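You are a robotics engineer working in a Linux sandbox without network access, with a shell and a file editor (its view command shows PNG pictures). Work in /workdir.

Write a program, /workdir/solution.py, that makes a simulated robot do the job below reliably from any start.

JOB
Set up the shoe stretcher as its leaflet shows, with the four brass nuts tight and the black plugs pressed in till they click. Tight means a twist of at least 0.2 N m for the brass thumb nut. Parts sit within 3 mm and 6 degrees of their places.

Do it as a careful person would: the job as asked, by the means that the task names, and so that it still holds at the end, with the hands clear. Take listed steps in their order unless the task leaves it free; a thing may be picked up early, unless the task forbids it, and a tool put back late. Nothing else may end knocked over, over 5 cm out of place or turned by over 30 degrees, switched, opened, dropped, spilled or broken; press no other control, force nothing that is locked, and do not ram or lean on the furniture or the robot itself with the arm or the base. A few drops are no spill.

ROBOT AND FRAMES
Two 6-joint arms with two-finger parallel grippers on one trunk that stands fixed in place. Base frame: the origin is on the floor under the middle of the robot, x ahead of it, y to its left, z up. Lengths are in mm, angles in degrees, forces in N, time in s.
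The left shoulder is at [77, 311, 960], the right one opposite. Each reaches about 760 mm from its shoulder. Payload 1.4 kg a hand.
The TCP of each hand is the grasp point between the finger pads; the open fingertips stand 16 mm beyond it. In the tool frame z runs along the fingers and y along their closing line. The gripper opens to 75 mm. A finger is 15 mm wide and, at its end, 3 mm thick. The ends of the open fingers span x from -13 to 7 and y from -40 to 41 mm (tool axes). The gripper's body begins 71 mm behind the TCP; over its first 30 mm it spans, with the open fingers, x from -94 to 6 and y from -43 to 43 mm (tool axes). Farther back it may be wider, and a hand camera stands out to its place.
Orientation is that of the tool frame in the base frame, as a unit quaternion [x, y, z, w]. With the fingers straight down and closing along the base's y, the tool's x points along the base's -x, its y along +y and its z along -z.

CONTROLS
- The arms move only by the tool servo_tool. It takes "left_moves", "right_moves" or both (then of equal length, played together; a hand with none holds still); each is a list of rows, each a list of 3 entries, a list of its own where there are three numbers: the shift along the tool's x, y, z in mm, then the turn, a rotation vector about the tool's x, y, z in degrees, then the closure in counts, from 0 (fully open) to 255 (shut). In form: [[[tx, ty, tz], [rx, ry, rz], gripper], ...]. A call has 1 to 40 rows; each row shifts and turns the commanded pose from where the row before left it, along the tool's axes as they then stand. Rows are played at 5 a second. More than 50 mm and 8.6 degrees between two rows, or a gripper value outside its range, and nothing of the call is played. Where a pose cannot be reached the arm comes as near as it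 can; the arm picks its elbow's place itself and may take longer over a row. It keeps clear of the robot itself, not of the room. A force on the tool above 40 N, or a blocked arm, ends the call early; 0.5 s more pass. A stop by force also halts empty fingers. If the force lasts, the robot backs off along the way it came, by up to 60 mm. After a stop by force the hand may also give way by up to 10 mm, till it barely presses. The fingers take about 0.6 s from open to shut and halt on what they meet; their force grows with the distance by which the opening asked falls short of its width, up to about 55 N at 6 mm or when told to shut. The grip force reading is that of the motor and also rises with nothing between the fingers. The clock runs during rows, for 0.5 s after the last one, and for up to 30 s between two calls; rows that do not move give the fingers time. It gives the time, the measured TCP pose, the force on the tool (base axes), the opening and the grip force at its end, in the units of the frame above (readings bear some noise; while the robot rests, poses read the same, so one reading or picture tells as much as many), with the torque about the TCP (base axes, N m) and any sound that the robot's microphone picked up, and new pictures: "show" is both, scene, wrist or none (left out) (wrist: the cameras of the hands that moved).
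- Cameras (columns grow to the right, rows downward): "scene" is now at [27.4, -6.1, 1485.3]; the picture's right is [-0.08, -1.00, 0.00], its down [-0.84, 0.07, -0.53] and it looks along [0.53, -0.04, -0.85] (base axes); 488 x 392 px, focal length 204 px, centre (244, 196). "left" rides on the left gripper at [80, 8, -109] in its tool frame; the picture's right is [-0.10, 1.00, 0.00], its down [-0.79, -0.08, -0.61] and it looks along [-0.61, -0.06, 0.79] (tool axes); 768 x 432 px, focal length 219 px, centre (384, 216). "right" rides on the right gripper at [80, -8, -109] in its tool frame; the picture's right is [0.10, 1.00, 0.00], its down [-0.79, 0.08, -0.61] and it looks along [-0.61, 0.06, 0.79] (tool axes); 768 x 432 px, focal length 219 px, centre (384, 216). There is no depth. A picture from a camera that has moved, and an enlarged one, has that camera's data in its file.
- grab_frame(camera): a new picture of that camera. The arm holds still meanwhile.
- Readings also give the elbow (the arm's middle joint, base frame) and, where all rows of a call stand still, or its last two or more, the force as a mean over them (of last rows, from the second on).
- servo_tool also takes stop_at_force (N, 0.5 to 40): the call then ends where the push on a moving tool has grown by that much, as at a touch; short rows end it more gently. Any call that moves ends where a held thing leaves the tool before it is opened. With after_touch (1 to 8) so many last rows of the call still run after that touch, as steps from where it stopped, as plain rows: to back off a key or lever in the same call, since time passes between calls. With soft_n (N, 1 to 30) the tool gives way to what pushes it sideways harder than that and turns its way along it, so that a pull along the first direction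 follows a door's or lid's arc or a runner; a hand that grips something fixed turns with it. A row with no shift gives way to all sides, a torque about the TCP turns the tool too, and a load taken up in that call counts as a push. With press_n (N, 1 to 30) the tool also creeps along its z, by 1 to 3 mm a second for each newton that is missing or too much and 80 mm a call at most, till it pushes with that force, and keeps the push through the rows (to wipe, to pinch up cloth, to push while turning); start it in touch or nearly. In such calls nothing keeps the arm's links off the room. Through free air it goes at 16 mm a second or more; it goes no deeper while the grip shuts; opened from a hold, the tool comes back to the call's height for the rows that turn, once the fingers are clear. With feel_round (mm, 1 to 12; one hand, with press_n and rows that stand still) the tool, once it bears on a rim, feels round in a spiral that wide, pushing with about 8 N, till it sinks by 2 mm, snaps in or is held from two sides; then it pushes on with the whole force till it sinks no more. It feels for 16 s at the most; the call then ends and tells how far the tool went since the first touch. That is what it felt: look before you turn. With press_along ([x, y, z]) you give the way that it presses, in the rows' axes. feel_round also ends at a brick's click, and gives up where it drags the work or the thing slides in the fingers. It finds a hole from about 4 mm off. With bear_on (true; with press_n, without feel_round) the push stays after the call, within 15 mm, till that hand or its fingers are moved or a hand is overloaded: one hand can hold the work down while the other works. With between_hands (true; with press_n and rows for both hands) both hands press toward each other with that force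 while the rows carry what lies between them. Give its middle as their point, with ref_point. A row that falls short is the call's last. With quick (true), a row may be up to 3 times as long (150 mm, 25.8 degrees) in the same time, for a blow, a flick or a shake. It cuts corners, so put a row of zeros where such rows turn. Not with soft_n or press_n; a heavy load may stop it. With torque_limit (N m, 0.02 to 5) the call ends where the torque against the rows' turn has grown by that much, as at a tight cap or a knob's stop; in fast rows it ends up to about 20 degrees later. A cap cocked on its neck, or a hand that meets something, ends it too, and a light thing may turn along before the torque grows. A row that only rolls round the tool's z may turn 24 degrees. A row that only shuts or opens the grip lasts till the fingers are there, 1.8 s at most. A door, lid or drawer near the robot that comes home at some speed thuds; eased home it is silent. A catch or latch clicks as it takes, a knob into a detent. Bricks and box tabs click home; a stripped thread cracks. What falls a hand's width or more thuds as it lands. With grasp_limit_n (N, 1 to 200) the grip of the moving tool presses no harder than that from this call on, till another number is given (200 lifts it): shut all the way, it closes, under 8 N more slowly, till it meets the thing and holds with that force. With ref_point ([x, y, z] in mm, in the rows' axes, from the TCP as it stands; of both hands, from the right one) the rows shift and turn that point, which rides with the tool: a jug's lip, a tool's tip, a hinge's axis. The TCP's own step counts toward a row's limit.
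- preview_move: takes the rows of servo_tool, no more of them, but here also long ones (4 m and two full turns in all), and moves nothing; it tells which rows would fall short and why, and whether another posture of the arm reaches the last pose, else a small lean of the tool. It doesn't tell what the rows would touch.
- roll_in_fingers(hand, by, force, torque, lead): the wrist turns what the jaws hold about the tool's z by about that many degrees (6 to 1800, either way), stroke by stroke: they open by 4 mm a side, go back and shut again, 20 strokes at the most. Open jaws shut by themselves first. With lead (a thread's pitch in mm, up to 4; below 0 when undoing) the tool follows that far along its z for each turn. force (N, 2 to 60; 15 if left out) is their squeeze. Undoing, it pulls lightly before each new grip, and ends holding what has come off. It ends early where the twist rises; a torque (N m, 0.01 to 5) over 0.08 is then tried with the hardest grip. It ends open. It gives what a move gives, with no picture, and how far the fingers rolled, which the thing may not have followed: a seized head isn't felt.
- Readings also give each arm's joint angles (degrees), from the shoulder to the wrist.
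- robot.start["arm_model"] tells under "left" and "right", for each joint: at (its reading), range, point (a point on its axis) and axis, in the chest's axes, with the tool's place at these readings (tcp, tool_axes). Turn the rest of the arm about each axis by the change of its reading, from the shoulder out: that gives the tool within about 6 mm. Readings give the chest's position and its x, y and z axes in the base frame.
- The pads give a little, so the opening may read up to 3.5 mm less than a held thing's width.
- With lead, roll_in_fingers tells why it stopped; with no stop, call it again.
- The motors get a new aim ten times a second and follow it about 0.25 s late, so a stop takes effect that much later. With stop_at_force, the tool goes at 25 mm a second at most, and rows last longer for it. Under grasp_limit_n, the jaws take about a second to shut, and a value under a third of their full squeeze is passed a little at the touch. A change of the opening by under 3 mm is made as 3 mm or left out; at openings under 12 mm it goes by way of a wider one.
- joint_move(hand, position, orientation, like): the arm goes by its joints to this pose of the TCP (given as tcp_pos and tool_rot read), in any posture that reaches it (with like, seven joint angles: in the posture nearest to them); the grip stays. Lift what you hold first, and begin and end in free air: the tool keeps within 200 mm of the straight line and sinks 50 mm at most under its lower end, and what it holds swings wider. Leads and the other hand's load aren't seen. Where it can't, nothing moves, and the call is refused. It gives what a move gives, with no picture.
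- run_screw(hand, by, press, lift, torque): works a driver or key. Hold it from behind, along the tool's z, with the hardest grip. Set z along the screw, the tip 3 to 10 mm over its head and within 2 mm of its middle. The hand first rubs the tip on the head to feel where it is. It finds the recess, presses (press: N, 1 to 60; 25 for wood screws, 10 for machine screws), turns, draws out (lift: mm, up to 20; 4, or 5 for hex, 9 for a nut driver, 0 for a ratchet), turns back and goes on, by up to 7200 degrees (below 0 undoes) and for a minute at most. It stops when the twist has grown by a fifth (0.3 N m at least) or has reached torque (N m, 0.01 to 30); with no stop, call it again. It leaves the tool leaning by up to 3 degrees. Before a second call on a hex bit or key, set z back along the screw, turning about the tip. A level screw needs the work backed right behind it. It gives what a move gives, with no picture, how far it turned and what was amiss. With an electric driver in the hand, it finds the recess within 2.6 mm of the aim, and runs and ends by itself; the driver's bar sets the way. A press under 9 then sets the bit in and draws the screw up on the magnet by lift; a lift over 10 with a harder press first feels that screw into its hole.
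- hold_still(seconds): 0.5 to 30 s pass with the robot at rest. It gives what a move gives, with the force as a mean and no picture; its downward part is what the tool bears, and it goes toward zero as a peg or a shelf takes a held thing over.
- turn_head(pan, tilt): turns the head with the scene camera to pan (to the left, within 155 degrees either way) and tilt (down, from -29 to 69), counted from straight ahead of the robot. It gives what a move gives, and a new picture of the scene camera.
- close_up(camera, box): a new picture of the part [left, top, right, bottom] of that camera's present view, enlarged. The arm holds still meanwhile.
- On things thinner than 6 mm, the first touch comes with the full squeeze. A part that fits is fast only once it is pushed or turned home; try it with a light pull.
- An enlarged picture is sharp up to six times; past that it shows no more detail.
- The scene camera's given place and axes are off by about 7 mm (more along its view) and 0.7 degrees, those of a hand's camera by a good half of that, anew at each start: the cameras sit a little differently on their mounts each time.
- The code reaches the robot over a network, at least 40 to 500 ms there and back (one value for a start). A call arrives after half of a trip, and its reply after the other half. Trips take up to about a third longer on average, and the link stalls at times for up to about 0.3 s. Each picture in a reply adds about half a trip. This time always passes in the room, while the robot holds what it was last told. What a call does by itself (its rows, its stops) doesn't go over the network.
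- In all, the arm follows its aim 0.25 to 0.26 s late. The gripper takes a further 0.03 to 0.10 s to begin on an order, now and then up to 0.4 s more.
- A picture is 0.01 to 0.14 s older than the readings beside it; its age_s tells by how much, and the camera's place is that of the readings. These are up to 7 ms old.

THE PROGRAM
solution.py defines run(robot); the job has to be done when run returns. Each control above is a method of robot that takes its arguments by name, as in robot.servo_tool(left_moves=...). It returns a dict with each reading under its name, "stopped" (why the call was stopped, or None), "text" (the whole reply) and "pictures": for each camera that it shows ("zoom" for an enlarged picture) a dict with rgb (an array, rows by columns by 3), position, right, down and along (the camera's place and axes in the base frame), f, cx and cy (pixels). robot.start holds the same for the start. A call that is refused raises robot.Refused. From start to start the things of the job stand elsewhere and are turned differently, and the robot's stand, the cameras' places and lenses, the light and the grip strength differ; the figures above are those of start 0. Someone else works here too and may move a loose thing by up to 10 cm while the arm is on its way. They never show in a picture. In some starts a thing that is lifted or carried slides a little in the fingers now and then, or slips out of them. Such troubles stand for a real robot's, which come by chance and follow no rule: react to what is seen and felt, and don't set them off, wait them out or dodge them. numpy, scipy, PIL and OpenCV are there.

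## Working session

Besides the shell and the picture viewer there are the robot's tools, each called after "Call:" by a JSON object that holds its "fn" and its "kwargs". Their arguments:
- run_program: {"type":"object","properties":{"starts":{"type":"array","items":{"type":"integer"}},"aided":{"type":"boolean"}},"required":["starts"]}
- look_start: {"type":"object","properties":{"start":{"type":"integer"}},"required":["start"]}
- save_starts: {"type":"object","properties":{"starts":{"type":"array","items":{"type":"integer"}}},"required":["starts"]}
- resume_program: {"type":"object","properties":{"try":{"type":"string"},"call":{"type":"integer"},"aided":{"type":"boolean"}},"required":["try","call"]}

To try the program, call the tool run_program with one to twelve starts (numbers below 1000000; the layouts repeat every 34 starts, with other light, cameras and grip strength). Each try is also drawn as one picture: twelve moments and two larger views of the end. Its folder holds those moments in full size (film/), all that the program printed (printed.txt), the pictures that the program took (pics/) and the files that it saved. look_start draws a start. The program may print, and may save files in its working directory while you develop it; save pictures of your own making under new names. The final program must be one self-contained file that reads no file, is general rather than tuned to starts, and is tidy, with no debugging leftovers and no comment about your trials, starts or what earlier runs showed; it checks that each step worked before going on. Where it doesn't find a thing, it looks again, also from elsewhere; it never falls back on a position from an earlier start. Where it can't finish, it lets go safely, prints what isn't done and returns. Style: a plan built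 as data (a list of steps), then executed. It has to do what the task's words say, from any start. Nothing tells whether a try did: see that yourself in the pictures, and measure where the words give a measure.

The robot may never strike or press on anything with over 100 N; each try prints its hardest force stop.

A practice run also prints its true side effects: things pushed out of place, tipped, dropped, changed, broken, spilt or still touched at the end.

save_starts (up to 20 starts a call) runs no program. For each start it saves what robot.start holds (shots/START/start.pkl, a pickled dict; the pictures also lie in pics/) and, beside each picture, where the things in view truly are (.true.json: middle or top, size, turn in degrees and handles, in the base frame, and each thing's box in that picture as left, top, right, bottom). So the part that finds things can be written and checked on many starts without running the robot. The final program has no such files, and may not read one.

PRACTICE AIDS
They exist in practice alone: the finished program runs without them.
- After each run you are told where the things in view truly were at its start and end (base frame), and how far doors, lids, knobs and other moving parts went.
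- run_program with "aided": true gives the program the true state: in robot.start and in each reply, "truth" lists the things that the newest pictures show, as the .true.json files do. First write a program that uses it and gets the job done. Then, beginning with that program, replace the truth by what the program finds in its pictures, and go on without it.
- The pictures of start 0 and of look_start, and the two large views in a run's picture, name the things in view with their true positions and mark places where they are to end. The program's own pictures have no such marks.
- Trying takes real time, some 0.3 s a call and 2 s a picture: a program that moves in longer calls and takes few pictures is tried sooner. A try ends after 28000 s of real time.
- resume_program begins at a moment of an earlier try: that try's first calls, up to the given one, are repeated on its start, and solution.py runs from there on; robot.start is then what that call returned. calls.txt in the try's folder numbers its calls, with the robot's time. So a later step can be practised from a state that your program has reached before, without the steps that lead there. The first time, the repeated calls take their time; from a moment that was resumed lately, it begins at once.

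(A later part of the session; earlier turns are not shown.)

```bash
cd /workdir; cat src/d_arm.py
```

```text
# ---------------------------------------------------------------- the arms

SIDES = {"left": -1, "right": 1}
LOWEST = np.array([-148, -88, 20, -88, 2, -118.])
HIGHEST = np.array([173, 118, 175, 88, 178, 118.])
PARKED = np.array([-60, -10, 105, 75, 90, 0.])
UPPER_ARM, FOREARM, ELBOW_OFFSET, WRIST, TCP = 264., 245., 60., 74., (44., 0., 166.4)
STIFFNESS = np.radians([80, 80, 80, 10, 10, 10])
MASSES = ((1, (0, 0, 130), 1.4), (2, (-50, 0, 125), 1.), (3, (0, 0, 50), .45), (4, (0, 0, 30), .4),
          (5, (0, 0, 70), .7))


class Trouble(Exception):
    """Something did not go as planned."""


def links(sign, q):
    """The frames of the six links and of the tool, in the robot's base frame."""
    steps = (shift(60, -300 * sign, 960) @ turn("z", sign * q[..., 0]), shift(x=20) @ turn("y", q[..., 1]),
             shift(z=UPPER_ARM) @ turn("y", q[..., 2]), shift(-ELBOW_OFFSET, 0, FOREARM) @ turn("y", q[..., 3]),
             shift(z=WRIST) @ turn("x", sign * (q[..., 4] - 90)), turn("z", sign * q[..., 5]), shift(*TCP))
    frames = [steps[0]]
    for step in steps[1:]:
        frames.append(frames[-1] @ step)
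    return frames


def angles(sign, tool):
    """The joint angles for a tool pose in the robot's base frame; NaN beyond reach."""
    wrist = (tool @ shift(*np.negative(TCP)))[..., :3, 3] - (60, -300 * sign, 960)
    swing = np.degrees(np.arctan2(wrist[..., 1], wrist[..., 0]))
    local = turn("z", -swing) @ tool
    aside = -np.degrees(np.arcsin(np.clip(local[..., 1, 2], -1, 1)))
    pitch = np.arctan2(local[..., 0, 2], local[..., 2, 2]) % (2 * np.pi)
    out = np.hypot(wrist[..., 0], wrist[..., 1]) - 20 - WRIST * np.sin(pitch)
    up = wrist[..., 2] - WRIST * np.cos(pitch)
    fore = np.hypot(FOREARM, ELBOW_OFFSET)
    cosine = (out ** 2 + up ** 2 - UPPER_ARM ** 2 - fore ** 2) / (2 * UPPER_ARM * fore)
    bend = np.arccos(np.where(np.abs(cosine) <= 1, cosine, np.nan))
    shoulder = np.degrees(np.arctan2(out, up) - np.arctan2(fore * np.sin(bend), UPPER_ARM + fore * np.cos(bend)))
    elbow = np.degrees(bend + np.arctan2(ELBOW_OFFSET, FOREARM))
    roll = heading(turn("x", -aside) @ turn("y", -np.degrees(pitch)) @ local)
    return np.stack([sign * swing, shoulder, elbow, np.degrees(pitch) - shoulder - elbow, 90 + sign * aside,
                     sign * roll], -1)


def joint_axes(sign, frames):
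    return [factor * link[..., :3, k] for link, k, factor in zip(frames, (2, 1, 1, 1, 0, 2), (sign, 1, 1, 1, sign, sign))]


def gravity(sign, q):
    """The torque (N m) of the arm's weight on each joint."""
    frames = links(sign, q)
    axes, torque = joint_axes(sign, frames), np.zeros(q.shape)
    for k, centre, mass in MASSES:
        place = (frames[k] @ np.append(centre, 1))[..., :3]
        for j in range(1, k + 1):
            arm = place - frames[j][..., :3, 3]
            torque[..., j] += mass * 9.81e-3 * (arm[..., 0] * axes[j][..., 1] - arm[..., 1] * axes[j][..., 0])
    return torque


def within(q, margin=3.):
    return ((q > LOWEST + margin) & (q < HIGHEST - margin)).all(-1)


def hand_pose(yaw, tilt):
    """Fingers down and closing across the heading yaw, leaning by tilt so that they point along it."""
    return turn("z", yaw) @ turn("y", 180 - np.asarray(tilt, float))


class Calibration:
    """Where a hand and its camera truly are for given joint readings, learnt from views of the plate.

    The unknowns: each joint's offset, sag under load and play, the camera's mount, and the arm's base."""

    USUAL = np.r_[np.zeros(6), 0, .06, .06, .45, .45, 0, -.15, -.08, -.02, -.07, -.12, -.08, np.zeros(12)]
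    DOUBT = spread(1, 1.5, 1.5, 2.5, 2.5, 2.5, .001, .05, .05, .25, .25, .001, *[.05] * 6,
                   3, 3, 3, .4, .4, .4, 9, 9, 9, .6, .6, 1)
    WOBBLE = spread(.45, .45, .45, .1, .1, .1)

    def __init__(self, sign, base):
        self.sign, self.base = sign, base
        self.mount = frame(np.array([[.0998 * sign, -.7882, -.6073], [.995, .0791 * sign, .0609 * sign],
                                     [0, -.6103, .7922]]), (80, -7.8 * sign, -109.4))
        self.mount = twist(untwist(self.mount))
        self.values, self.doubt = self.USUAL.copy(), self.DOUBT.copy()
        self.views, self.finger_views = [], []

    def tool(self, q, play, load=None, values=None):
        v = self.values if values is None else values
        load = gravity(self.sign, q) if load is None else load
        true = q + v[..., :6] + v[..., 6:12] * load + v[..., 12:18] * play
        return twist(v[..., 24:30]) @ self.base @ links(self.sign, true)[6]

    def robot(self):
        return twist(self.values[24:30]) @ self.base

    def frames(self, q):
        true = q + self.values[:6] + self.values[6:12] * gravity(self.sign, q)
        return [self.robot() @ link for link in links(self.sign, true)]

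    def camera(self, values=None):
        return self.mount @ twist((self.values if values is None else values)[..., 18:24])

    def joints(self, tool, play=0.):
        v = self.values
        true = angles(self.sign, inv(self.robot()) @ tool)
        return true - v[:6] - v[6:12] * gravity(self.sign, true - v[:6]) - v[12:18] * play

    def varied(self):
        return self.values + np.vstack([np.zeros(30), .01 * np.eye(30)])

    def camera_doubt(self, q, play):
        """The covariance of the camera's pose, in its own frame."""
        cameras = self.tool(q, play, values=self.varied()) @ self.camera(self.varied())
        slope = untwist(inv(cameras[0]) @ cameras[1:]).T / .01
        return slope @ self.doubt @ slope.T + carried(self.WOBBLE, self.mount)

    def learn(self, q, play, fit):
        """Takes in a fit of the plate."""
        wobble = carried(self.WOBBLE, self.mount @ fit.pose)
        told = np.linalg.inv(np.linalg.inv(fit.told + 1e-6 * np.eye(6)) + wobble)
        self.views.append((q, play.copy(), gravity(self.sign, q), fit.pose, np.linalg.cholesky(told).T))
        self.solve()

    def learn_fingers(self, fit):
        """Takes in a fit of the hand's own fingertips."""
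        told = np.linalg.inv(np.linalg.inv(fit.told + 1e-6 * np.eye(6)) + spread(.3, .2, .3, .3, .3, .3))
        self.finger_views.append((fit.pose, np.linalg.cholesky(told).T))
        self.solve()

    def solve(self):
        prior = np.linalg.inv(self.DOUBT)
        for _ in range(3):
            varied, misses = self.varied()[:, None], []
            if self.views:
                q, play, load, pose, root = (np.array(column) for column in zip(*self.views))
                miss = untwist(self.tool(q, play, load, varied) @ self.camera(varied) @ pose)
                misses.append((root @ miss[..., None])[..., 0])
            if self.finger_views:
                pose, root = (np.array(column) for column in zip(*self.finger_views))
                misses.append((root @ untwist(self.camera(varied) @ pose)[..., None])[..., 0])
            miss = np.concatenate(misses, 1)
            slope = ((miss[1:] - miss[0]) / .01).reshape(30, -1).T
            trust = np.repeat(1 / (1 + (miss[0] ** 2).sum(1) / 30), 6)
            self.doubt = np.linalg.inv(prior + slope.T @ (trust[:, None] * slope))
            self.values = self.values - self.doubt @ (slope.T @ (trust * miss[0].ravel()) + prior @ (self.values - self.USUAL))


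def lag(sign, q, way):
    """How far a joint's command must lead it to move it that way against its friction."""
    load = gravity(sign, q)
    return way * (np.array([.28, .6, .8, 1.1, 1., .78]) + (0, .11, 0, .1, .1, 0) * np.abs(load)) - (0, .03, 0, 0, 0, 0) * load


class Arm:
    """One arm: its readings, its commanded pose, and moves that allow for its friction."""

    def __init__(self, link, name):
        self.link, self.name, self.sign = link, name, SIDES[name]
        self.q, self.play, self.grip, self.white = None, np.zeros(6), 0, None
        self.calibration, self.bias, self.misses = Calibration(self.sign, np.eye(4)), np.zeros(3), 0

    def read(self, reply):
        self.measured = frame(Rotation.from_quat(reply[self.name + "_tool_rot"]).as_matrix(), reply[self.name + "_tcp_pos"])
        coarse = np.delete(np.array(reply[self.name + "_joint angles"], float), 2)
        tools = links(self.sign, coarse + np.vstack([np.zeros(6), .01 * np.eye(6)]))[6]
        scale = 1 / np.array([.1, .1, .1, .035, .035, .035])
        slope = (untwist(inv(tools[0]) @ tools[1:]) * scale).T / .01
        miss = untwist(inv(tools[0]) @ self.measured) * scale
        q = coarse + np.linalg.solve(slope.T @ slope + np.eye(6) / .03 ** 2, slope.T @ miss)
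        if self.q is None:
            self.command = self.measured
        else:
            self.play = np.clip(self.play + (q - self.q) / .12, -1, 1)
        self.q, self.gap = q, reply[self.name + "_finger_gap"]
        self.force = np.array(reply.get(self.name + "_mean force", reply[self.name + "_force"]))
        self.torque = np.array(reply[self.name + "_ft_torque"])

    def tool(self):
        return self.calibration.tool(self.q, self.play)

    def camera(self):
        return self.tool() @ self.calibration.camera()

    def correct(self, miss):
        """Learns by how much the hand misses its aims at the place where it is."""
        self.misses += 1
        self.bias = np.clip(self.bias + np.clip(miss, -4, 4) * max(1 / (self.misses + .8), .3), -7, 7)

    def send(self, commands, grip=None, rest=2, **options):
        """Plays commanded joint angles, one row each; the reason if the robot stopped."""
        self.grip = self.grip if grip is None else grip
        poses = list(links(self.sign, np.array(commands))[6]) if len(commands) else []
        rows = []
        for pose in poses:
            step = untwist(inv(self.command) @ pose)
            n = int(max(np.linalg.norm(step[:3]) / 45, np.linalg.norm(step[3:]) / 8)) + 1
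            for k in range(n, 0, -1):
                step = untwist(inv(self.command) @ pose) / k
                rows.append([step[:3].tolist(), step[3:].tolist(), self.grip])
                self.command = self.command @ twist(step)
        rows += [[[0, 0, 0], [0, 0, 0], self.grip]] * rest
        for first in range(0, len(rows), 40):
            reply = self.link.call("servo_tool", **{self.name + "_moves": rows[first:first + 40]}, **options)
            if reply["stopped"] or any("out of reach" in key for key in reply):
                for arm in self.link.arms.values():
                    arm.relax()
                if reply["stopped"] or first + 40 < len(poses):
                    return reply["stopped"] or "the arm fell short"
        return None

    def relax(self):
        """Makes the pose where the hand stands the commanded one."""
        self.command = self.measured
        try:
            self.link.call("joint_move", hand=self.name, position=self.command[:3, 3].tolist(),
                           orientation=Rotation.from_matrix(self.command[:3, :3]).as_quat().tolist())
        except self.link.robot.Refused:
            pass

    def yielding(self, q, point, force, torque=(0, 0, 0)):
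        """How far the commands must lead the soft joints for the hand to exert this wrench at a world point."""
        frames, robot = links(self.sign, q), inv(self.calibration.base)
        point, force, torque = at(robot, point), robot[:3, :3] @ force, robot[:3, :3] @ torque
        return np.stack([(axis * (np.cross(point - link[..., :3, 3], force) / 1000 + torque)).sum(-1)
                         for link, axis in zip(frames, joint_axes(self.sign, frames))], -1) / STIFFNESS

    def lead(self, path):
        """The commands that take the joints along a path of joint angles."""
        where, way, ways = self.q.copy(), np.zeros(6), []
        for q in path:
            moves = np.abs(q - where) > (.04, .04, .05, .1, .1, .2)
            way = np.where(moves, np.sign(q - where), way)
            where = np.where(moves, q, where)
            ways.append(way)
        return path + lag(self.sign, path, np.array(ways))

    def swing_path(self, start, end, step=30.):
        tools = links(self.sign, start + np.linspace(0, 1, 9)[:, None] * (end - start))[6]
        moves = untwist(inv(tools[:-1]) @ tools[1:])
        length = np.maximum(np.linalg.norm(moves[:, :3], axis=1), 5 * np.linalg.norm(moves[:, 3:], axis=1)).sum()
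        return start + np.linspace(0, 1, int(length / step) + 2)[1:, None] * (end - start)

    def line_path(self, start, end, step):
        move = untwist(inv(start) @ end)
        n = int(max(np.linalg.norm(move[:3]), 3 * np.linalg.norm(move[3:])) / step) + 1
        poses = start @ twist(np.linspace(0, 1, n + 1)[:, None] * move)
        path = self.calibration.joints(poses)
        return self.calibration.joints(poses[1:], np.clip(self.play + (path[1:] - path[0]) / .12, -1, 1))

    def swing(self, q, **options):
        return self.send(self.lead(self.swing_path(self.q, q)), **options)

    def line(self, end, step=8., **options):
        return self.send(self.lead(self.line_path(self.tool(), end, step)), **options)

    def set_grip(self, gap, **options):
        return self.send([], int(round(np.clip(255 * (1 - gap / 75), 0, 255))), **{"rest": 4} | options)

    def look(self, points=None):
        """A picture of the hand's camera, enlarged to the given world points."""
        if points is None:
            return View(self.link.call("grab_frame", camera=self.name)["pictures"][self.name], self.white)
        return self.link.zoom(self.name, at(inv(self.camera()), points), self.white)


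class Link:
    """The robot, with every reply passed on to the arms."""

    def __init__(self, robot):
        self.robot, self.heard = robot, []
        self.lenses = {name: View(picture, np.ones(3)) for name, picture in robot.start["pictures"].items()}
        self.arms = {name: Arm(self, name) for name in SIDES}
        for arm in self.arms.values():
            arm.read(robot.start)

    def call(self, control, **arguments):
        reply = getattr(self.robot, control)(**arguments)
        self.heard += [reply["heard"]] if "heard" in reply else []
        if "left_tcp_pos" in reply:
            for arm in self.arms.values():
                arm.read(reply)
        return reply

    def zoom(self, camera, points, white):
        """A picture enlarged to points given in the camera's frame."""
        lens = self.lenses[camera]
        pixels = np.clip(lens.pixels(points), 0, lens.size)
        half = lens.size * np.clip((np.ptp(pixels, axis=0) / lens.size).max(), 1 / 6, 1) / 2
        middle = np.clip((pixels.min(0) + pixels.max(0)) / 2, half, lens.size - half)
        corners = [int(round(v)) for v in (*(middle - half), *(middle + half))]
        return View(self.call("close_up", camera=camera, box=corners)["pictures"]["zoom"], white)

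    def overview(self, points):
        """One large picture of the head's camera, joined from enlargements, that shows the points (base frame)."""
        picture = self.call("grab_frame", camera="scene")["pictures"]["scene"]
        lens, zoom = View(picture), 5
        pixels = np.clip(lens.pixels(at(inv(lens.given), points)), 0, lens.size)
        tile = lens.size // zoom
        count = np.minimum(np.ceil(np.ptp(pixels, axis=0) / (tile - 1)), zoom).astype(int)
        size = count * (tile - 1) + 1
        corner = np.clip((pixels.min(0) + pixels.max(0) - size) / 2, 0, lens.size - size).astype(int)
        whole = dict(picture, rgb=np.zeros((*(size[::-1] * zoom), 3), np.uint8), f=lens.f * zoom,
                     cx=(picture["cx"] - corner[0]) * zoom, cy=(picture["cy"] - corner[1]) * zoom)
        for place in np.ndindex(*count):
            first = corner + place * (tile - 1)
            part = self.call("close_up", camera="scene", box=[*first.tolist(), *(first + tile).tolist()])["pictures"]["zoom"]
            k = whole["f"] / part["f"]
            move = [[k, 0, whole["cx"] - .5 - k * (part["cx"] - .5)], [0, k, whole["cy"] - .5 - k * (part["cy"] - .5)]]
            same = picture["rgb"][first[1]:first[1] + tile[1], first[0]:first[0] + tile[0]]
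            cv2.warpAffine(cv2.convertScaleAbs(part["rgb"], alpha=same.mean() / part["rgb"].mean()), np.array(move),
                           whole["rgb"].shape[1::-1], whole["rgb"], cv2.INTER_LINEAR, cv2.BORDER_TRANSPARENT)
        return whole
```

```bash
cd /workdir; cat src/e_search.py src/f_room.py
```

```text
# ---------------------------------------------------------------- finding the parts

RESTING = {kind: shift(-shape.centre[0], -shape.centre[1]) for kind, shape in SHAPES.items()}
RESTING["plug"] = shift(z=9) @ turn("y", -90) @ shift(z=-4)
STOCK = {kind: 1 if "toe" in kind else 4 if kind in ("plug", "nut") else 2 for kind in SHAPES}
CELL, SURE = 2., 1.32
SEARCHED = (-260, -520), (310, 520)


def resting(kind, x, y, yaw):
    """The pose of a loose part with its middle at x, y; a plug lies with its stem along yaw."""
    return shift(x, y, TABLE) @ turn("z", yaw) @ RESTING[kind]


def spot(kind, pose):
    """The x, y and yaw of a loose part."""
    flat = pose @ inv(RESTING[kind])
    return flat[0, 3], flat[1, 3], heading(flat)


def tipped(angle):
    """The pose of a plug that leans on its dome, in the frame of one that lies flat at that place."""
    pose = turn("y", -90 - angle) @ shift(z=-4)
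    return inv(RESTING["plug"]) @ shift(z=-at(pose, SHAPES["plug"].points)[:, 2].min()) @ pose


def disc(radius):
    n = 2 * int(round(radius / CELL)) + 1
    return cv2.getStructuringElement(cv2.MORPH_ELLIPSE, (n, n))


def polygon(shape, corners):
    mask = np.zeros(shape, np.uint8)
    hull = cv2.convexHull(np.round(16 * corners[:, 1::-1]).astype(np.int32))
    return cv2.fillConvexPoly(mask, hull, 1, shift=4)


class Plan:
    """A view redrawn on a level plane of the world; rows run along x and columns along y."""

    def __init__(self, view, camera, low, high, z, cover=()):
        self.low, self.z, self.eye = np.array(low, float), z, camera[:3, 3]
        x, y = np.meshgrid(*(np.arange(a, b, CELL) for a, b in zip(low, high)), indexing="ij")
        self.points = np.stack([x, y, z + 0 * x], -1)
        seen = at(inv(camera), self.points.reshape(-1, 3)).reshape(self.points.shape)
        self.rgb, self.valid = view.sample(view.pixels(seen)), view.shows(seen, 1)
        for shape, pose in cover:
            for solid in shape.solids:
                self.valid[self.valid] = ~solid.hides(inv(pose)[:3, 3], at(inv(pose), seen[self.valid]), 1.)
        self.light = np.where(self.valid, np.log(self.rgb.min(-1) + 8), 0).astype(np.float32)
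        ground = cv2.morphologyEx(cv2.medianBlur(self.light, 3), cv2.MORPH_CLOSE, np.ones((31, 31), np.uint8))
        self.ground = cv2.blur(cv2.morphologyEx(ground, cv2.MORPH_OPEN, np.ones((21, 21), np.uint8)), (9, 9))
        self.colourless = ramp(tones(self.rgb)[1], .11, .05)

    def cells(self, points):
        """Where world points appear in the plan."""
        ray = points - self.eye
        return (self.eye[:2] + ray[..., :2] * (self.z - self.eye[2]) / np.minimum(ray[..., 2:], -1) - self.low) / CELL

    def likeness(self, stuff):
        if stuff == "black":
            return ramp(np.log(self.rgb.max(-1) + 8) - self.ground, -.5, -1.) * self.colourless
        if stuff == "grey":
            return ramp(np.abs(self.light - self.ground), .06, .2) * self.colourless
        return likeness(stuff, self.rgb)

    def pits(self):
        light = np.log(self.rgb.sum(-1) + 24)
        return ramp(cv2.morphologyEx(light, cv2.MORPH_BLACKHAT, disc(8)), .25, .8) * self.valid


def suggest(view, camera, kind, low, high, cover):
    """Rough poses with their middles between low and high where the view looks like this kind of part."""
    shape = SHAPES[kind]
    stuff, reach = shape.solids[0].stuff, shape.radius + 30
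    top = TABLE + (9 if kind == "plug" else shape.points[:, 2].max())
    plan = Plan(view, camera, np.subtract(low, reach), np.add(high, reach), top, cover)
    like, pits = plan.likeness(stuff) * plan.valid, plan.pits().astype(np.float32)
    like = np.where(plan.valid, like, .3).astype(np.float32)
    if stuff == "grey":
        seeds = cv2.dilate(np.uint8((pits > .5) & (cv2.blur(plan.colourless, (11, 11)) > .8)), disc(18))
    else:
        seeds = cv2.morphologyEx(np.uint8(like > .5), cv2.MORPH_OPEN, disc(4))
        if stuff == "black":
            seeds &= 1 - cv2.dilate(cv2.erode(seeds, disc(22)), disc(26))
        seeds = cv2.dilate(seeds, disc(6))
    half, found = int(reach / CELL), []
    seeds[:half], seeds[-half:], seeds[:, :half], seeds[:, -half:] = 0, 0, 0, 0
    for rows, columns in ndimage.find_objects(ndimage.label(seeds)[0]):
        around = slice(rows.start - half, rows.stop + half), slice(columns.start - half, columns.stop + half)
        middle = plan.points[rows, columns].mean((0, 1))
        yaws = np.arange(0, 360, 360 if kind == "nut" else 5 if "toe" in kind else 10)
        scores = []
        for yaw in yaws:
            pose = resting(kind, *middle[:2], yaw)
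            origin, size = plan.cells(middle) - half, (2 * half + 1,) * 2
            pieces = [polygon(size, plan.cells(at(pose, solid.points)) - origin) for solid in shape.solids]
            body = np.max(pieces, 0)
            holes = sum((polygon(size, plan.cells(at(pose, rim[0] - rim[2])) - origin) for rim in shape.rims), 0 * body)
            ring = cv2.dilate(body, disc(6)) - cv2.dilate(body, disc(2))
            weights = (body > holes) / body.sum() - .7 * ring / ring.sum()
            score = cv2.matchTemplate(like[around], weights.astype(np.float32), cv2.TM_CCORR)
            if shape.rims:
                weights = holes / holes.sum() - 3 * (body > cv2.dilate(holes, disc(2))) / body.sum()
                score += (.9 if stuff == "grey" else .3) * cv2.matchTemplate(pits[around], weights.astype(np.float32), cv2.TM_CCORR)
            scores.append(score * seeds[rows, columns])
        scores = np.array(scores)
        peaks = scores == ndimage.maximum_filter(scores, (7, 9, 9), mode=("wrap", "nearest", "nearest"))
        peaks = np.argwhere(peaks & (scores > max(.5, scores.max() - .3)))
        for k, i, j in sorted(peaks, key=lambda peak: -scores[tuple(peak)])[:8]:
            found.append((scores[k, i, j], resting(kind, *plan.points[rows, columns][i, j, :2], yaws[k])))
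    return found


def settle(view, camera, kind, flat, cover, widths=(5, 3, 1.5, 1), tip=np.eye(4)):
    """Fits a part that rests on the table to the view; gives its flat pose in the world and the fit."""
    doubt = carried(spread(5, 5, .5, .4, .4, .01 if kind == "nut" else 10), RESTING[kind] @ tip)
    fit = track(view, SHAPES[kind], inv(camera) @ flat @ tip, doubt, cover, widths)
    return resting(kind, *spot(kind, camera @ fit.pose @ inv(tip))), fit


class Part:
    def __init__(self, kind, pose, merit=1.):
        self.kind, self.pose, self.merit = kind, pose, merit
        self.tip, self.fitted = np.eye(4), False

    @property
    def shape(self):
        return SHAPES[self.kind]

    def middle(self):
        return at(self.pose, self.shape.centre)

    def overlaps(self, other):
        return any((solid.planes @ np.append(at(inv(a.pose), b.middle()), 1)).max() < 5
                   for a, b in ((self, other), (other, self)) for solid in a.shape.solids)


def find_parts(view, camera, kinds, low, high, cover=()):
    """The parts of these kinds that the view shows, the surest first."""
    found = []
    for kind in kinds:
        for score, pose in suggest(view, camera, kind, low, high, cover):
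            pose, fit = settle(view, camera, kind, pose, cover)
            rims = fit.holes if SHAPES[kind].rims else fit.share
            found.append(Part(kind, pose, fit.share + .5 * rims + .5 * min(score, 1)))
    kept = []
    for part in sorted(found, key=lambda part: -part.merit):
        if not any(part.overlaps(other) for other in kept):
            kept.append(part)
    return kept


def find_plate(view, height=757.):
    """The pose of the base plate in the head's camera, or None."""
    plan = Plan(view, view.given, (150, -500), (850, 500), height)
    red = cv2.morphologyEx(np.uint8(plan.valid * plan.likeness("red") > .5), cv2.MORPH_OPEN, disc(10))
    labels, count = ndimage.label(red)
    if not count:
        return None
    cells = plan.points[labels == np.bincount(labels.ravel())[1:].argmax() + 1][:, :2]
    (x, y), _, angle = cv2.minAreaRect(cells.astype(np.float32))
    guess = inv(view.given) @ shift(x, y, height) @ turn("z", (angle + 45) % 90 - 45)
    fit = track(view, PLATE, guess, spread(15, 15, 15, .7, .7, 3), (), (14, 9, 6, 3, 1.5, 1))
    return fit.pose if fit.share > .5 else None


# ---------------------------------------------------------------- the room

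AREA = (-400, -620), (460, 640)
SLAB = Shape([Solid(box((-200, 168), (-430, 430), (797, 858)), step=100)])


def survey_table(view, camera, known):
    """Where the table is, and how tall the unknown things on it can be at most."""
    plan = Plan(view, camera, *AREA, TABLE, [(SLAB, inv(view.given) @ shift(20))])
    smooth = cv2.GaussianBlur(np.log(plan.rgb + 8), (0, 0), .6)
    rough = cv2.morphologyEx(smooth, cv2.MORPH_GRADIENT, disc(2)).max(-1)
    plain = plan.valid & (rough < .035 + 2 * np.percentile(rough[plan.valid], 25)) & (plan.colourless > .5)
    own = np.max([polygon(plain.shape, plan.cells(at(pose, solid.points)))
                  for shape, pose in known for solid in shape.solids], 0)
    own = cv2.dilate(own, disc(10)) > 0
    labels = ndimage.label(cv2.morphologyEx(np.uint8(plain | own), cv2.MORPH_OPEN, disc(12)) > own)[0]
    touches = np.bincount(labels[cv2.dilate(np.uint8(own), disc(4)) > 0], minlength=labels.max() + 1)
    touches[0] = 0
    table = polygon(plain.shape, np.argwhere((touches > .12 * touches.sum())[labels]))
    strange = 1 - cv2.dilate(np.uint8((touches > 10)[labels] | own), disc(2))
    standing = cv2.morphologyEx(strange * plan.valid, cv2.MORPH_OPEN, disc(4)) & cv2.erode(table, disc(10))
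    heights, eye = np.full(plain.shape, TABLE, np.float32), ((plan.eye[:2] - plan.low) / CELL)[::-1]
    for z in np.arange(TABLE + 6, 250, 6):
        heights[standing > 0] = z
        k = (plan.eye[2] - TABLE) / (plan.eye[2] - z)
        standing &= cv2.warpAffine(strange, np.c_[k * np.eye(2), (1 - k) * eye], plain.shape[::-1],
                                   flags=cv2.INTER_NEAREST | cv2.WARP_INVERSE_MAP, borderValue=1)
    return table > 0, heights


class Relief:
    """The heights of everything on the table, widened by each of several margins."""

    MARGINS = np.array([0, 1, 2, 3, 4, 6, 8, 11, 15])

    def __init__(self, clutter, things):
        self.heights = cv2.resize(np.int16(10 * clutter), None, fx=CELL, fy=CELL, interpolation=cv2.INTER_NEAREST)
        for shape, pose in things:
            for solid in shape.solids:
                points = at(pose, solid.points)
                cells = points[:, :2] - AREA[0]
                low = np.clip(cells.min(0) - 1, 0, self.heights.shape).astype(int)
                patch = self.heights[low[0]:int(max(cells[:, 0].max(), 0)) + 2, low[1]:int(max(cells[:, 1].max(), 0)) + 2]
                if patch.size:
                    np.maximum(patch, int(10 * points[:, 2].max()), out=patch, where=polygon(patch.shape, cells - low) > 0)
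        layer, layers = self.heights, []
        for margin in range(self.MARGINS[-1] + 1):
            layers += [layer] * (margin in self.MARGINS)
            layer = cv2.dilate(layer, cv2.getStructuringElement((cv2.MORPH_CROSS, cv2.MORPH_RECT)[margin % 2], (3, 3)))
        self.layers = np.stack(layers, -1).reshape(-1, len(layers))

    def cells(self, points):
        i, j = np.moveaxis(np.clip(points[..., :2] - AREA[0] + .5, 0, np.subtract(self.heights.shape, 1)).astype(int), -1, 0)
        return i * self.heights.shape[1] + j

    def room(self, points, need, slack):
        """How many margins each set of points keeps, passing above things by need plus slack times the margin."""
        cells, spare = self.cells(points), 10 * (points[..., 2] - need)
        slack = 10 * np.broadcast_to(slack, spare.shape)
        close = np.nonzero(self.layers[cells, -1] + slack * self.MARGINS[-1] > spare)
        kept = np.full(spare.shape, len(self.MARGINS))
        kept[close] = (self.layers[cells[close]] + slack[close][:, None] * self.MARGINS <= spare[close][:, None]).sum(1)
        return kept.min(-1)


def ball(radius, centre, n=30):
    z, around = np.linspace(-1, 1, n), np.arange(n) * 2.4
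    return centre + radius * np.c_[np.sqrt(1 - z * z) * np.cos(around), np.sqrt(1 - z * z) * np.sin(around), z]


FINGER = np.vstack([np.vstack([piece, Solid(piece, step=step).samples]) for piece, step in zip(finger(1, 0), (5, 12, 16))])
FINGER = FINGER[np.unique(np.round(FINGER / 2.5), axis=0, return_index=True)[1]]
FINGER = FINGER[FINGER[:, 2] > -57]


def finger_points(gaps):
    return np.concatenate([(FINGER + np.multiply.outer(gaps, (0, .5, 0))[..., None, :]) * (1, side, 1) for side in (1, -1)], -2)


def body_points(arm, frames):
    """Points on the palm, the camera, the wrist and the forearm."""
    camera = arm.calibration.mount @ shift(z=-11)
    hand = [box(np.linspace(-94, 6.5, 8), np.linspace(-42, 42, 7), (-56,)), box((-94, 6.5), np.linspace(-42, 42, 7), (-86,)),
            at(camera, box(*[(-13, 0, 13)] * 3)), np.linspace((10, 0, -114), camera[:3, 3] - (15, 0, 0), 6),
            lathe([(30, -110), (30, -140)], -44, n=8), ball(42, (-44, 0, -166))]
    return np.concatenate([at(frames[6], np.vstack(hand)), at(frames[3], box((-90, -55), (-32, 0, 32), (35, 75, 115))),
                           at(frames[2], lathe([(42, z) for z in (130, 190, 245, 275)], -ELBOW_OFFSET, n=8))], -2)


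class Room:
    """What is known of the table and the things on it."""

    def __init__(self, table, clutter, parts, arms):
        self.table, self.clutter, self.parts, self.arms = table, clutter, parts, arms
        self.lost, self.denied = [], []

    def loose(self, kind):
        return [part for part in self.parts if part.kind == kind and not part.fitted]

    def fitted(self, kind, seat):
        return min((part for part in self.parts if part.kind == kind and part.fitted),
                   key=lambda part: np.linalg.norm(part.pose[:3, 3] - seat[:3, 3]))

    def lose(self, part):
        """Forgets where a part is, and keeps the hands over the place where it may be."""
        self.parts.remove(part)
        self.denied.append(part.middle())
        self.lost.append((Shape([Solid(lathe([(150, TABLE), (150, TABLE + 36)]), step=100)]), shift(*part.middle()[:2])))

    def things(self, without=None):
        return [(FITTINGS, np.eye(4))] + [(part.shape, part.pose) for part in self.parts if part is not without]

    def relief(self, without=None):
        robot = [(SLAB, arm.calibration.robot()) for arm in self.arms]
        return Relief(self.clutter, self.things(without) + self.lost + robot + [(PLATE, np.eye(4))])

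    def on_table(self, points):
        cells = np.clip((points[..., :2] - AREA[0]) / CELL, 0, np.subtract(self.table.shape, 1)).astype(int)
        return cv2.dilate(np.uint8(self.table), disc(14))[cells[..., 0], cells[..., 1]] > 0

    def free_spots(self, relief, radius, count=30):
        """Places on the table with this much space round them, the most spacious first."""
        free = self.table & (relief.heights[::int(CELL), ::int(CELL)] <= 10 * TABLE)
        space, spots = CELL * ndimage.distance_transform_edt(free), []
        x, y = np.meshgrid(*(np.arange(a, b, CELL) for a, b in zip(*AREA)), indexing="ij")
        shoulders = [at(arm.calibration.robot(), (60, -300 * arm.sign, 0)) for arm in self.arms]
        space *= np.min([np.hypot(x - sx, y - sy) for sx, sy, _ in shoulders], 0) < 560
        while len(spots) < count and space.max() > radius:
            k = np.unravel_index(space.argmax(), space.shape)
            spots.append((x[k], y[k]))
            space[np.hypot(x - x[k], y - y[k]) < 45] = 0
        return spots

    def stops(self, relief, kind):
        """Poses in which a part could be laid down."""
        spots = self.free_spots(relief, 14 + min(SHAPES[kind].radius, 34), 8 if kind == "nut" else 30)
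        stops = np.array([resting(kind, x, y, yaw) for x, y in spots
                          for yaw in range(0, 360, 360 if kind == "nut" else 20)]).reshape(-1, 4, 4)
        return stops[relief.room(at(stops, SURFACES[kind]), -.5, 0) >= 7]
```

```bash
cd /workdir; cat src/h_job.py src/z_plan.py
```

```text
# ---------------------------------------------------------------- looking

NOTHING = np.zeros((0, 3))
# Places of the hand over the plate (x, outward, z, inward heading, tilt) from which it is calibrated.
CALIBRATION_VIEWS = ((-120, 90, 170, 20, 15), (-40, 100, 130, 45, 25), (-60, 60, 130, 100, 15), (0, 160, 110, 80, 35),
                     (0, 90, 120, 0, 35), (-90, 40, 110, -40, 20), (-130, 70, 110, 0, -10), (-60, 120, 110, 0, 45))


def note(*words):
    pass


def widths_for(doubt):
    deviation = np.sqrt(doubt[:3, :3].trace() + 4 * doubt[3:, 3:].trace())
    return [width for width in (40, 28, 20, 14, 9, 6, 3) if width < 2.5 * deviation + 3] + [1.5, 1]


class Eyes:
    """Keeps the knowledge of the room and the arms' calibration up to date."""

    def __init__(self, robot):
        self.link = Link(robot)
        self.arms = list(self.link.arms.values())
        for arm in self.arms:
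            arm.white = white_of(robot.start["pictures"][arm.name]["rgb"])
        self.room = self.head = None

    def travel(self, arm, q, held=NOTHING, without=None, rest=2):
        """Takes the arm to joint angles q round everything known, with the other arm out of the way."""
        for other in self.arms:
            if other is not arm:
                self.park(other)
        if not within(q, 0):
            raise Trouble("the place is out of reach")
        if np.abs(q - arm.q).max() > 25:
            arm.bias, arm.misses = np.zeros(3), 0
        for _ in range(3):
            stopped = arm.send(arm.lead(plan_way(arm, self.room.relief(without), q, max(arm.gap, 1.), held)), rest=rest)
            if stopped:
                raise Trouble(stopped)
            miss = untwist(inv(links(arm.sign, q)[6]) @ arm.measured)
            if np.linalg.norm(miss[:3]) < 12 and np.linalg.norm(miss[3:]) < 2.5:
                return
            note("travel missed", miss)
            arm.relax()
        raise Trouble("the arm did not get to its place")

    def park(self, arm):
        if np.abs(arm.q - PARKED).max() > 6:
            way = plan_way(arm, self.room.relief(), PARKED, max(arm.gap, 1.), NOTHING) if self.room else arm.swing_path(arm.q, PARKED)
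            arm.send(arm.lead(way))

    def overview(self):
        for arm in self.arms:
            self.park(arm)
        self.link.call("turn_head", pan=2, tilt=60)
        return View(self.link.overview(box((175, 830), (-520, 580), (740,))))

    def survey(self):
        view = self.overview()
        plate = find_plate(view)
        if plate is None:
            raise Trouble("the base plate was not found")
        self.head, plate = inv(plate), view.given @ plate
        for arm in self.arms:
            arm.calibration.base = inv(shift(*plate[:2, 3], 757) @ turn("z", heading(plate)))
        self.room = Room(None, None, [], self.arms)
        self.take_in(find_parts(view, self.head, SHAPES, *SEARCHED))
        self.room.table, self.room.clutter = survey_table(view, self.head, [(PLATE, np.eye(4))] + self.room.things())

    def missing(self):
        return [kind for kind in SHAPES if sum(part.kind == kind for part in self.room.parts) < STOCK[kind]]

    def take_in(self, found, least=SURE):
        """Adds newly found parts as far as the kit has them, doubting places where a part was looked for in vain."""
        def merit(part):
            return part.merit - .25 * sum(np.linalg.norm(place - part.middle()) < 8 for place in self.room.denied)

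        for part in sorted(found, key=merit, reverse=True):
            new = (np.abs(part.middle()[:2]) > (150, 125)).any() and not any(map(part.overlaps, self.room.parts))
            if new and merit(part) > least and part.kind in self.missing():
                self.room.parts.append(part)

    def cover(self, arm, without=None):
        """What may stand in the way of the hand camera's view."""
        world = inv(arm.camera())
        return [(hand_shape(arm.gap + 1), inv(arm.calibration.camera())), (SLAB, world @ arm.calibration.robot()),
                *((part.shape, world @ part.pose) for part in self.room.parts if part is not without)]

    def see_plate(self, arm, view):
        calibration, guess = arm.calibration, inv(arm.camera())
        doubt = carried(calibration.camera_doubt(arm.q, arm.play), guess)
        fit = track(view, PLATE, guess, doubt, self.cover(arm), widths_for(doubt))
        note("plate", fit.share, fit.holes, fit.length, untwist(inv(arm.tool()) @ inv(calibration.camera() @ fit.pose)))
        if fit.share > .5 and fit.length > 150:
            calibration.learn(arm.q, arm.play, fit)
            return True
        return False

    def calibrate(self, side):
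        arm = self.link.arms[side]
        calibration, good = arm.calibration, 0
        arm.set_grip(75)
        for x, y, z, yaw, tilt in CALIBRATION_VIEWS:
            poses = shift(x - np.arange(0, 200, 20.), -arm.sign * y, z) @ hand_pose(arm.sign * yaw, tilt)
            q = calibration.joints(poses)
            q = q[within(q, 8)]
            q = q[hand_room(arm, self.room.relief(), q, 75., NOTHING) == len(Relief.MARGINS)]
            if len(q):
                self.travel(arm, q[0], rest=4)
                view = arm.look()
                good += self.see_plate(arm, view)
                tool = inv(calibration.camera())
                doubt = carried(calibration.doubt[18:24, 18:24], tool) + spread(.3, .3, .3, .1, .1, .1)
                fit = track(view, fingers_shape(arm.gap), tool, doubt, [(Shape([Solid(PALM)]), tool)], (8, 5, 3, 1.5, 1))
                if fit.share > .5:
                    calibration.learn_fingers(fit)
        if good < 4:
            raise Trouble(f"the {arm.name} hand's camera could not be calibrated")

    def close_look(self, arm, part, margin):
        return arm.look(at(part.pose, part.shape.centre) + box((-1, 1), (-1, 1), (-.6, .6)) * (.75 * part.shape.radius + margin))

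    def see_loose(self, arm, part):
        """Refines a loose part's pose; tells whether the part is there."""
        view, camera, cover = self.close_look(arm, part, 16), arm.camera(), self.cover(arm, part)
        flat, fit = settle(view, camera, part.kind, part.pose @ inv(part.tip), cover, (12, 8, 5, 3, 1.5, 1, 1), part.tip)
        choices = [(fit.share, flat, part.tip)]
        if part.kind == "plug" and .1 < fit.share < .9:
            x, y, _ = spot("plug", flat)
            for tip, yaw in product(map(tipped, (0, 30, 68, 90)), range(0, 360, 30)):
                flat, fit = settle(view, camera, "plug", resting("plug", x, y, yaw), cover, (7, 4, 2.5, 1.5, 1), tip)
                choices.append((fit.share - lean(tip) / 2000, flat, tip))
        share, flat, tip = max(choices, key=lambda choice: choice[0])
        note("loose", part.kind, share, float(lean(tip)), np.subtract(spot(part.kind, flat), spot(part.kind, part.pose @ inv(part.tip))))
        if share > .6:
            part.pose, part.tip = flat @ tip, tip
        return share > .6

    def see_held(self, arm, part, grasp):
        """The tool's pose in the frame of the part that it holds, or None."""
        part.pose = arm.tool() @ inv(grasp)
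        view, mount = self.close_look(arm, part, 10), arm.calibration.camera()
        for deviations in ((1.5, .7, 1.5, 1.5, 2.5, 2), (6, 1, 6, 3, 12, 6)):
            doubt = carried(spread(*deviations), inv(grasp))
            fit = track(view, part.shape, inv(grasp @ mount), doubt, self.cover(arm, part)[:1], widths_for(doubt / 9))
            note("held", part.kind, fit.share, fit.holes, untwist(inv(grasp) @ inv(mount @ fit.pose)))
            if fit.share > .65:
                return inv(mount @ fit.pose)
        return None

    def see_fitted(self, arm, part):
        """How far a part sits above where it was put; looks from elsewhere before it gives the part up."""
        doubt = spread(.5, .5, 3, 1, 1, .01) if part.kind in ("plug", "nut") else spread(1.2, 1.2, 3, 2, 2, 2)
        for again in (False, True):
            arm = again and self.look_over(part.middle()) or arm
            view = self.close_look(arm, part, 16)
            for height in (1.5, 9, 17, 27, 35, 47):
                fit = track(view, part.shape, inv(arm.camera()) @ shift(z=height) @ part.pose, doubt, self.cover(arm, part),
                            (6, 4, 2.5, 1.5, 1))
                off = untwist(inv(part.pose) @ arm.camera() @ fit.pose)
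                note("fitted", part.kind, fit.share, fit.holes, fit.length, off)
                if fit.share > (.45 if height < 2 else .65) and np.linalg.norm(off[:2]) < 5:
                    return off[2] - 1.5
        self.room.lose(part)
        raise Trouble(f"the {part.kind} is not on its seat")

    def look_over(self, point):
        """Brings a hand's camera high over a point; gives the arm, or None if none gets there."""
        hands = hand_pose(np.arange(0, 360, 30.)[:, None], np.arange(-25, 36, 10.)).reshape(-1, 4, 4)
        relief, choices = self.room.relief(), []
        for arm in self.arms:
            tools = shift(*(point - at(hands @ arm.calibration.mount, [(0, -90, 220)])[:, 0]).T) @ hands
            eyes = (tools @ arm.calibration.mount)[:, :3, 3]
            robot = inv(arm.calibration.robot())
            hidden = [SLAB.solids[0].hides(eye, at(robot, [point]), 25.)[0] for eye in at(robot, eyes)]
            cost = assess(arm, relief, tools, 58., 0)[0] + 8 * (1 - unit(eyes - point)[:, 2]) + 5. * np.array(hidden)
            choices.append((cost.min() + (np.abs(arm.q - PARKED).max() < 6) / 2, arm, tools[cost.argmin()]))
        cost, arm, tool = min(choices, key=lambda choice: choice[0])
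        if not np.isfinite(cost):
            return None
        self.travel(arm, arm.calibration.joints(tool), rest=3)
        return arm

    def search(self, kind):
        """Looks for a missing part with the head's camera, and then with the hands' along the robot's front."""
        found = find_parts(self.overview(), self.head, self.missing(), *SEARCHED)
        self.take_in(found)
        self.room.lost = []
        for y in (-360, -180, 0, 180, 360):
            if self.room.loose(kind):
                return
            point = at(self.arms[0].calibration.robot(), (215, y, 0)) * (1, 1, 0) + (0, 0, TABLE)
            arm = self.look_over(point)
            if arm:
                view = arm.look(point + box((-75, 75), (-125, 125), (0,)))
                self.take_in(find_parts(view, arm.camera(), self.missing(), point[:2] - (60, 110), point[:2] + (60, 110),
                                        self.cover(arm)[:2]))
        self.take_in([part for part in found if part.kind == kind], SURE if self.room.loose(kind) else .85)
        if not self.room.loose(kind):
            raise Trouble(f"no {kind} was found")


# ---------------------------------------------------------------- the job

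Step = namedtuple("Step", "title action arguments")
BOTH = (("left", 1), ("right", -1))


def both(action, kind, x, y, z, title):
    """The same step for the left and the right stretcher."""
    return [Step(f"{title} ({side} stretcher)", action, (kind.format(side), shift(x, sign * y, z))) for side, sign in BOTH]


def in_turn(*lists):
    return [step for steps in zip(*lists) for step in steps]


PLAN = [
    Step("find the plate and the parts", "survey", ()),
    *(Step(f"calibrate the {side} hand", "calibrate", (side,)) for side, _ in BOTH),
    *both("slide_on", "heel riser", HEEL_POST, STRETCHER, 0, "fit the heel riser"),
    *both("slide_on", "wedge", INSTEP_POST, STRETCHER, 0, "fit the spreader wedge"),
    *both("slide_on", "{} inner toe", *INNER_PIN, 0, "fit the inner toe half"),
    *both("slide_on", "{} outer toe", *OUTER_PIN, 0, "fit the outer toe half"),
    *(step for half, x, y in (("inner", 64.2, 39.7), ("outer", 56.3, 95)) for step in in_turn(
        both("plug_in", "plug", x, y, 26, f"stand a plug in the {half} toe half"),
        both("press_home", "plug", x, y, 26, f"press the {half} plug till it clicks"))),
    *both("slide_on", "instep block", INSTEP_POST, STRETCHER, 26, "fit the instep block"),
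    *both("slide_on", "heel block", HEEL_POST, STRETCHER, 12, "fit the heel block"),
    *(step for post, x in (("instep", INSTEP_POST), ("heel", HEEL_POST)) for step in in_turn(
        both("slide_on", "nut", x, STRETCHER, 53.5, f"slip a nut over the {post} post"),
        both("tighten", "nut", x, STRETCHER, 46, f"tighten the {post} nut"))),
]


class Job(Hands):
    """Carries out steps, and gets the hands free again when one goes wrong."""

    ATTEMPTS = 6

    def do(self, step):
        for _ in range(self.ATTEMPTS):
            try:
                getattr(self, step.action)(*step.arguments)
                return True
            except (Trouble, self.link.robot.Refused) as trouble:
                print(f"{step.title}: {trouble}")
                note("TROUBLE", step.title, trouble)
                self.recover()
        return False

    def recover(self):
        """Lays down what is held and opens the fingers."""
        for _ in range(3):
            hold = self.hold
            if hold and hold.arm.gap < .5 * hold.width:
                hold.part.pose, self.hold = hold.pose(), None
                self.room.lose(hold.part)
            elif hold:
                try:
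                    self.set_down()
                except (Trouble, self.link.robot.Refused) as trouble:
                    print(f"laying down the {hold.part.kind}: {trouble}")
        for arm in self.arms:
            if arm.grip == 255 and not self.hold:
                arm.set_grip(arm.gap + 12)

    def withdraw(self):
        for arm in self.arms:
            try:
                self.park(arm)
            except (Trouble, self.link.robot.Refused) as trouble:
                print(f"parking the {arm.name} arm: {trouble}")


def run(robot):
    job, steps = Job(robot), list(PLAN)
    while steps and job.do(steps[0]):
        steps.pop(0)
    job.withdraw()
    print("Not done: " + "; ".join(step.title for step in steps) if steps else "The shoe stretcher is set up.")
```

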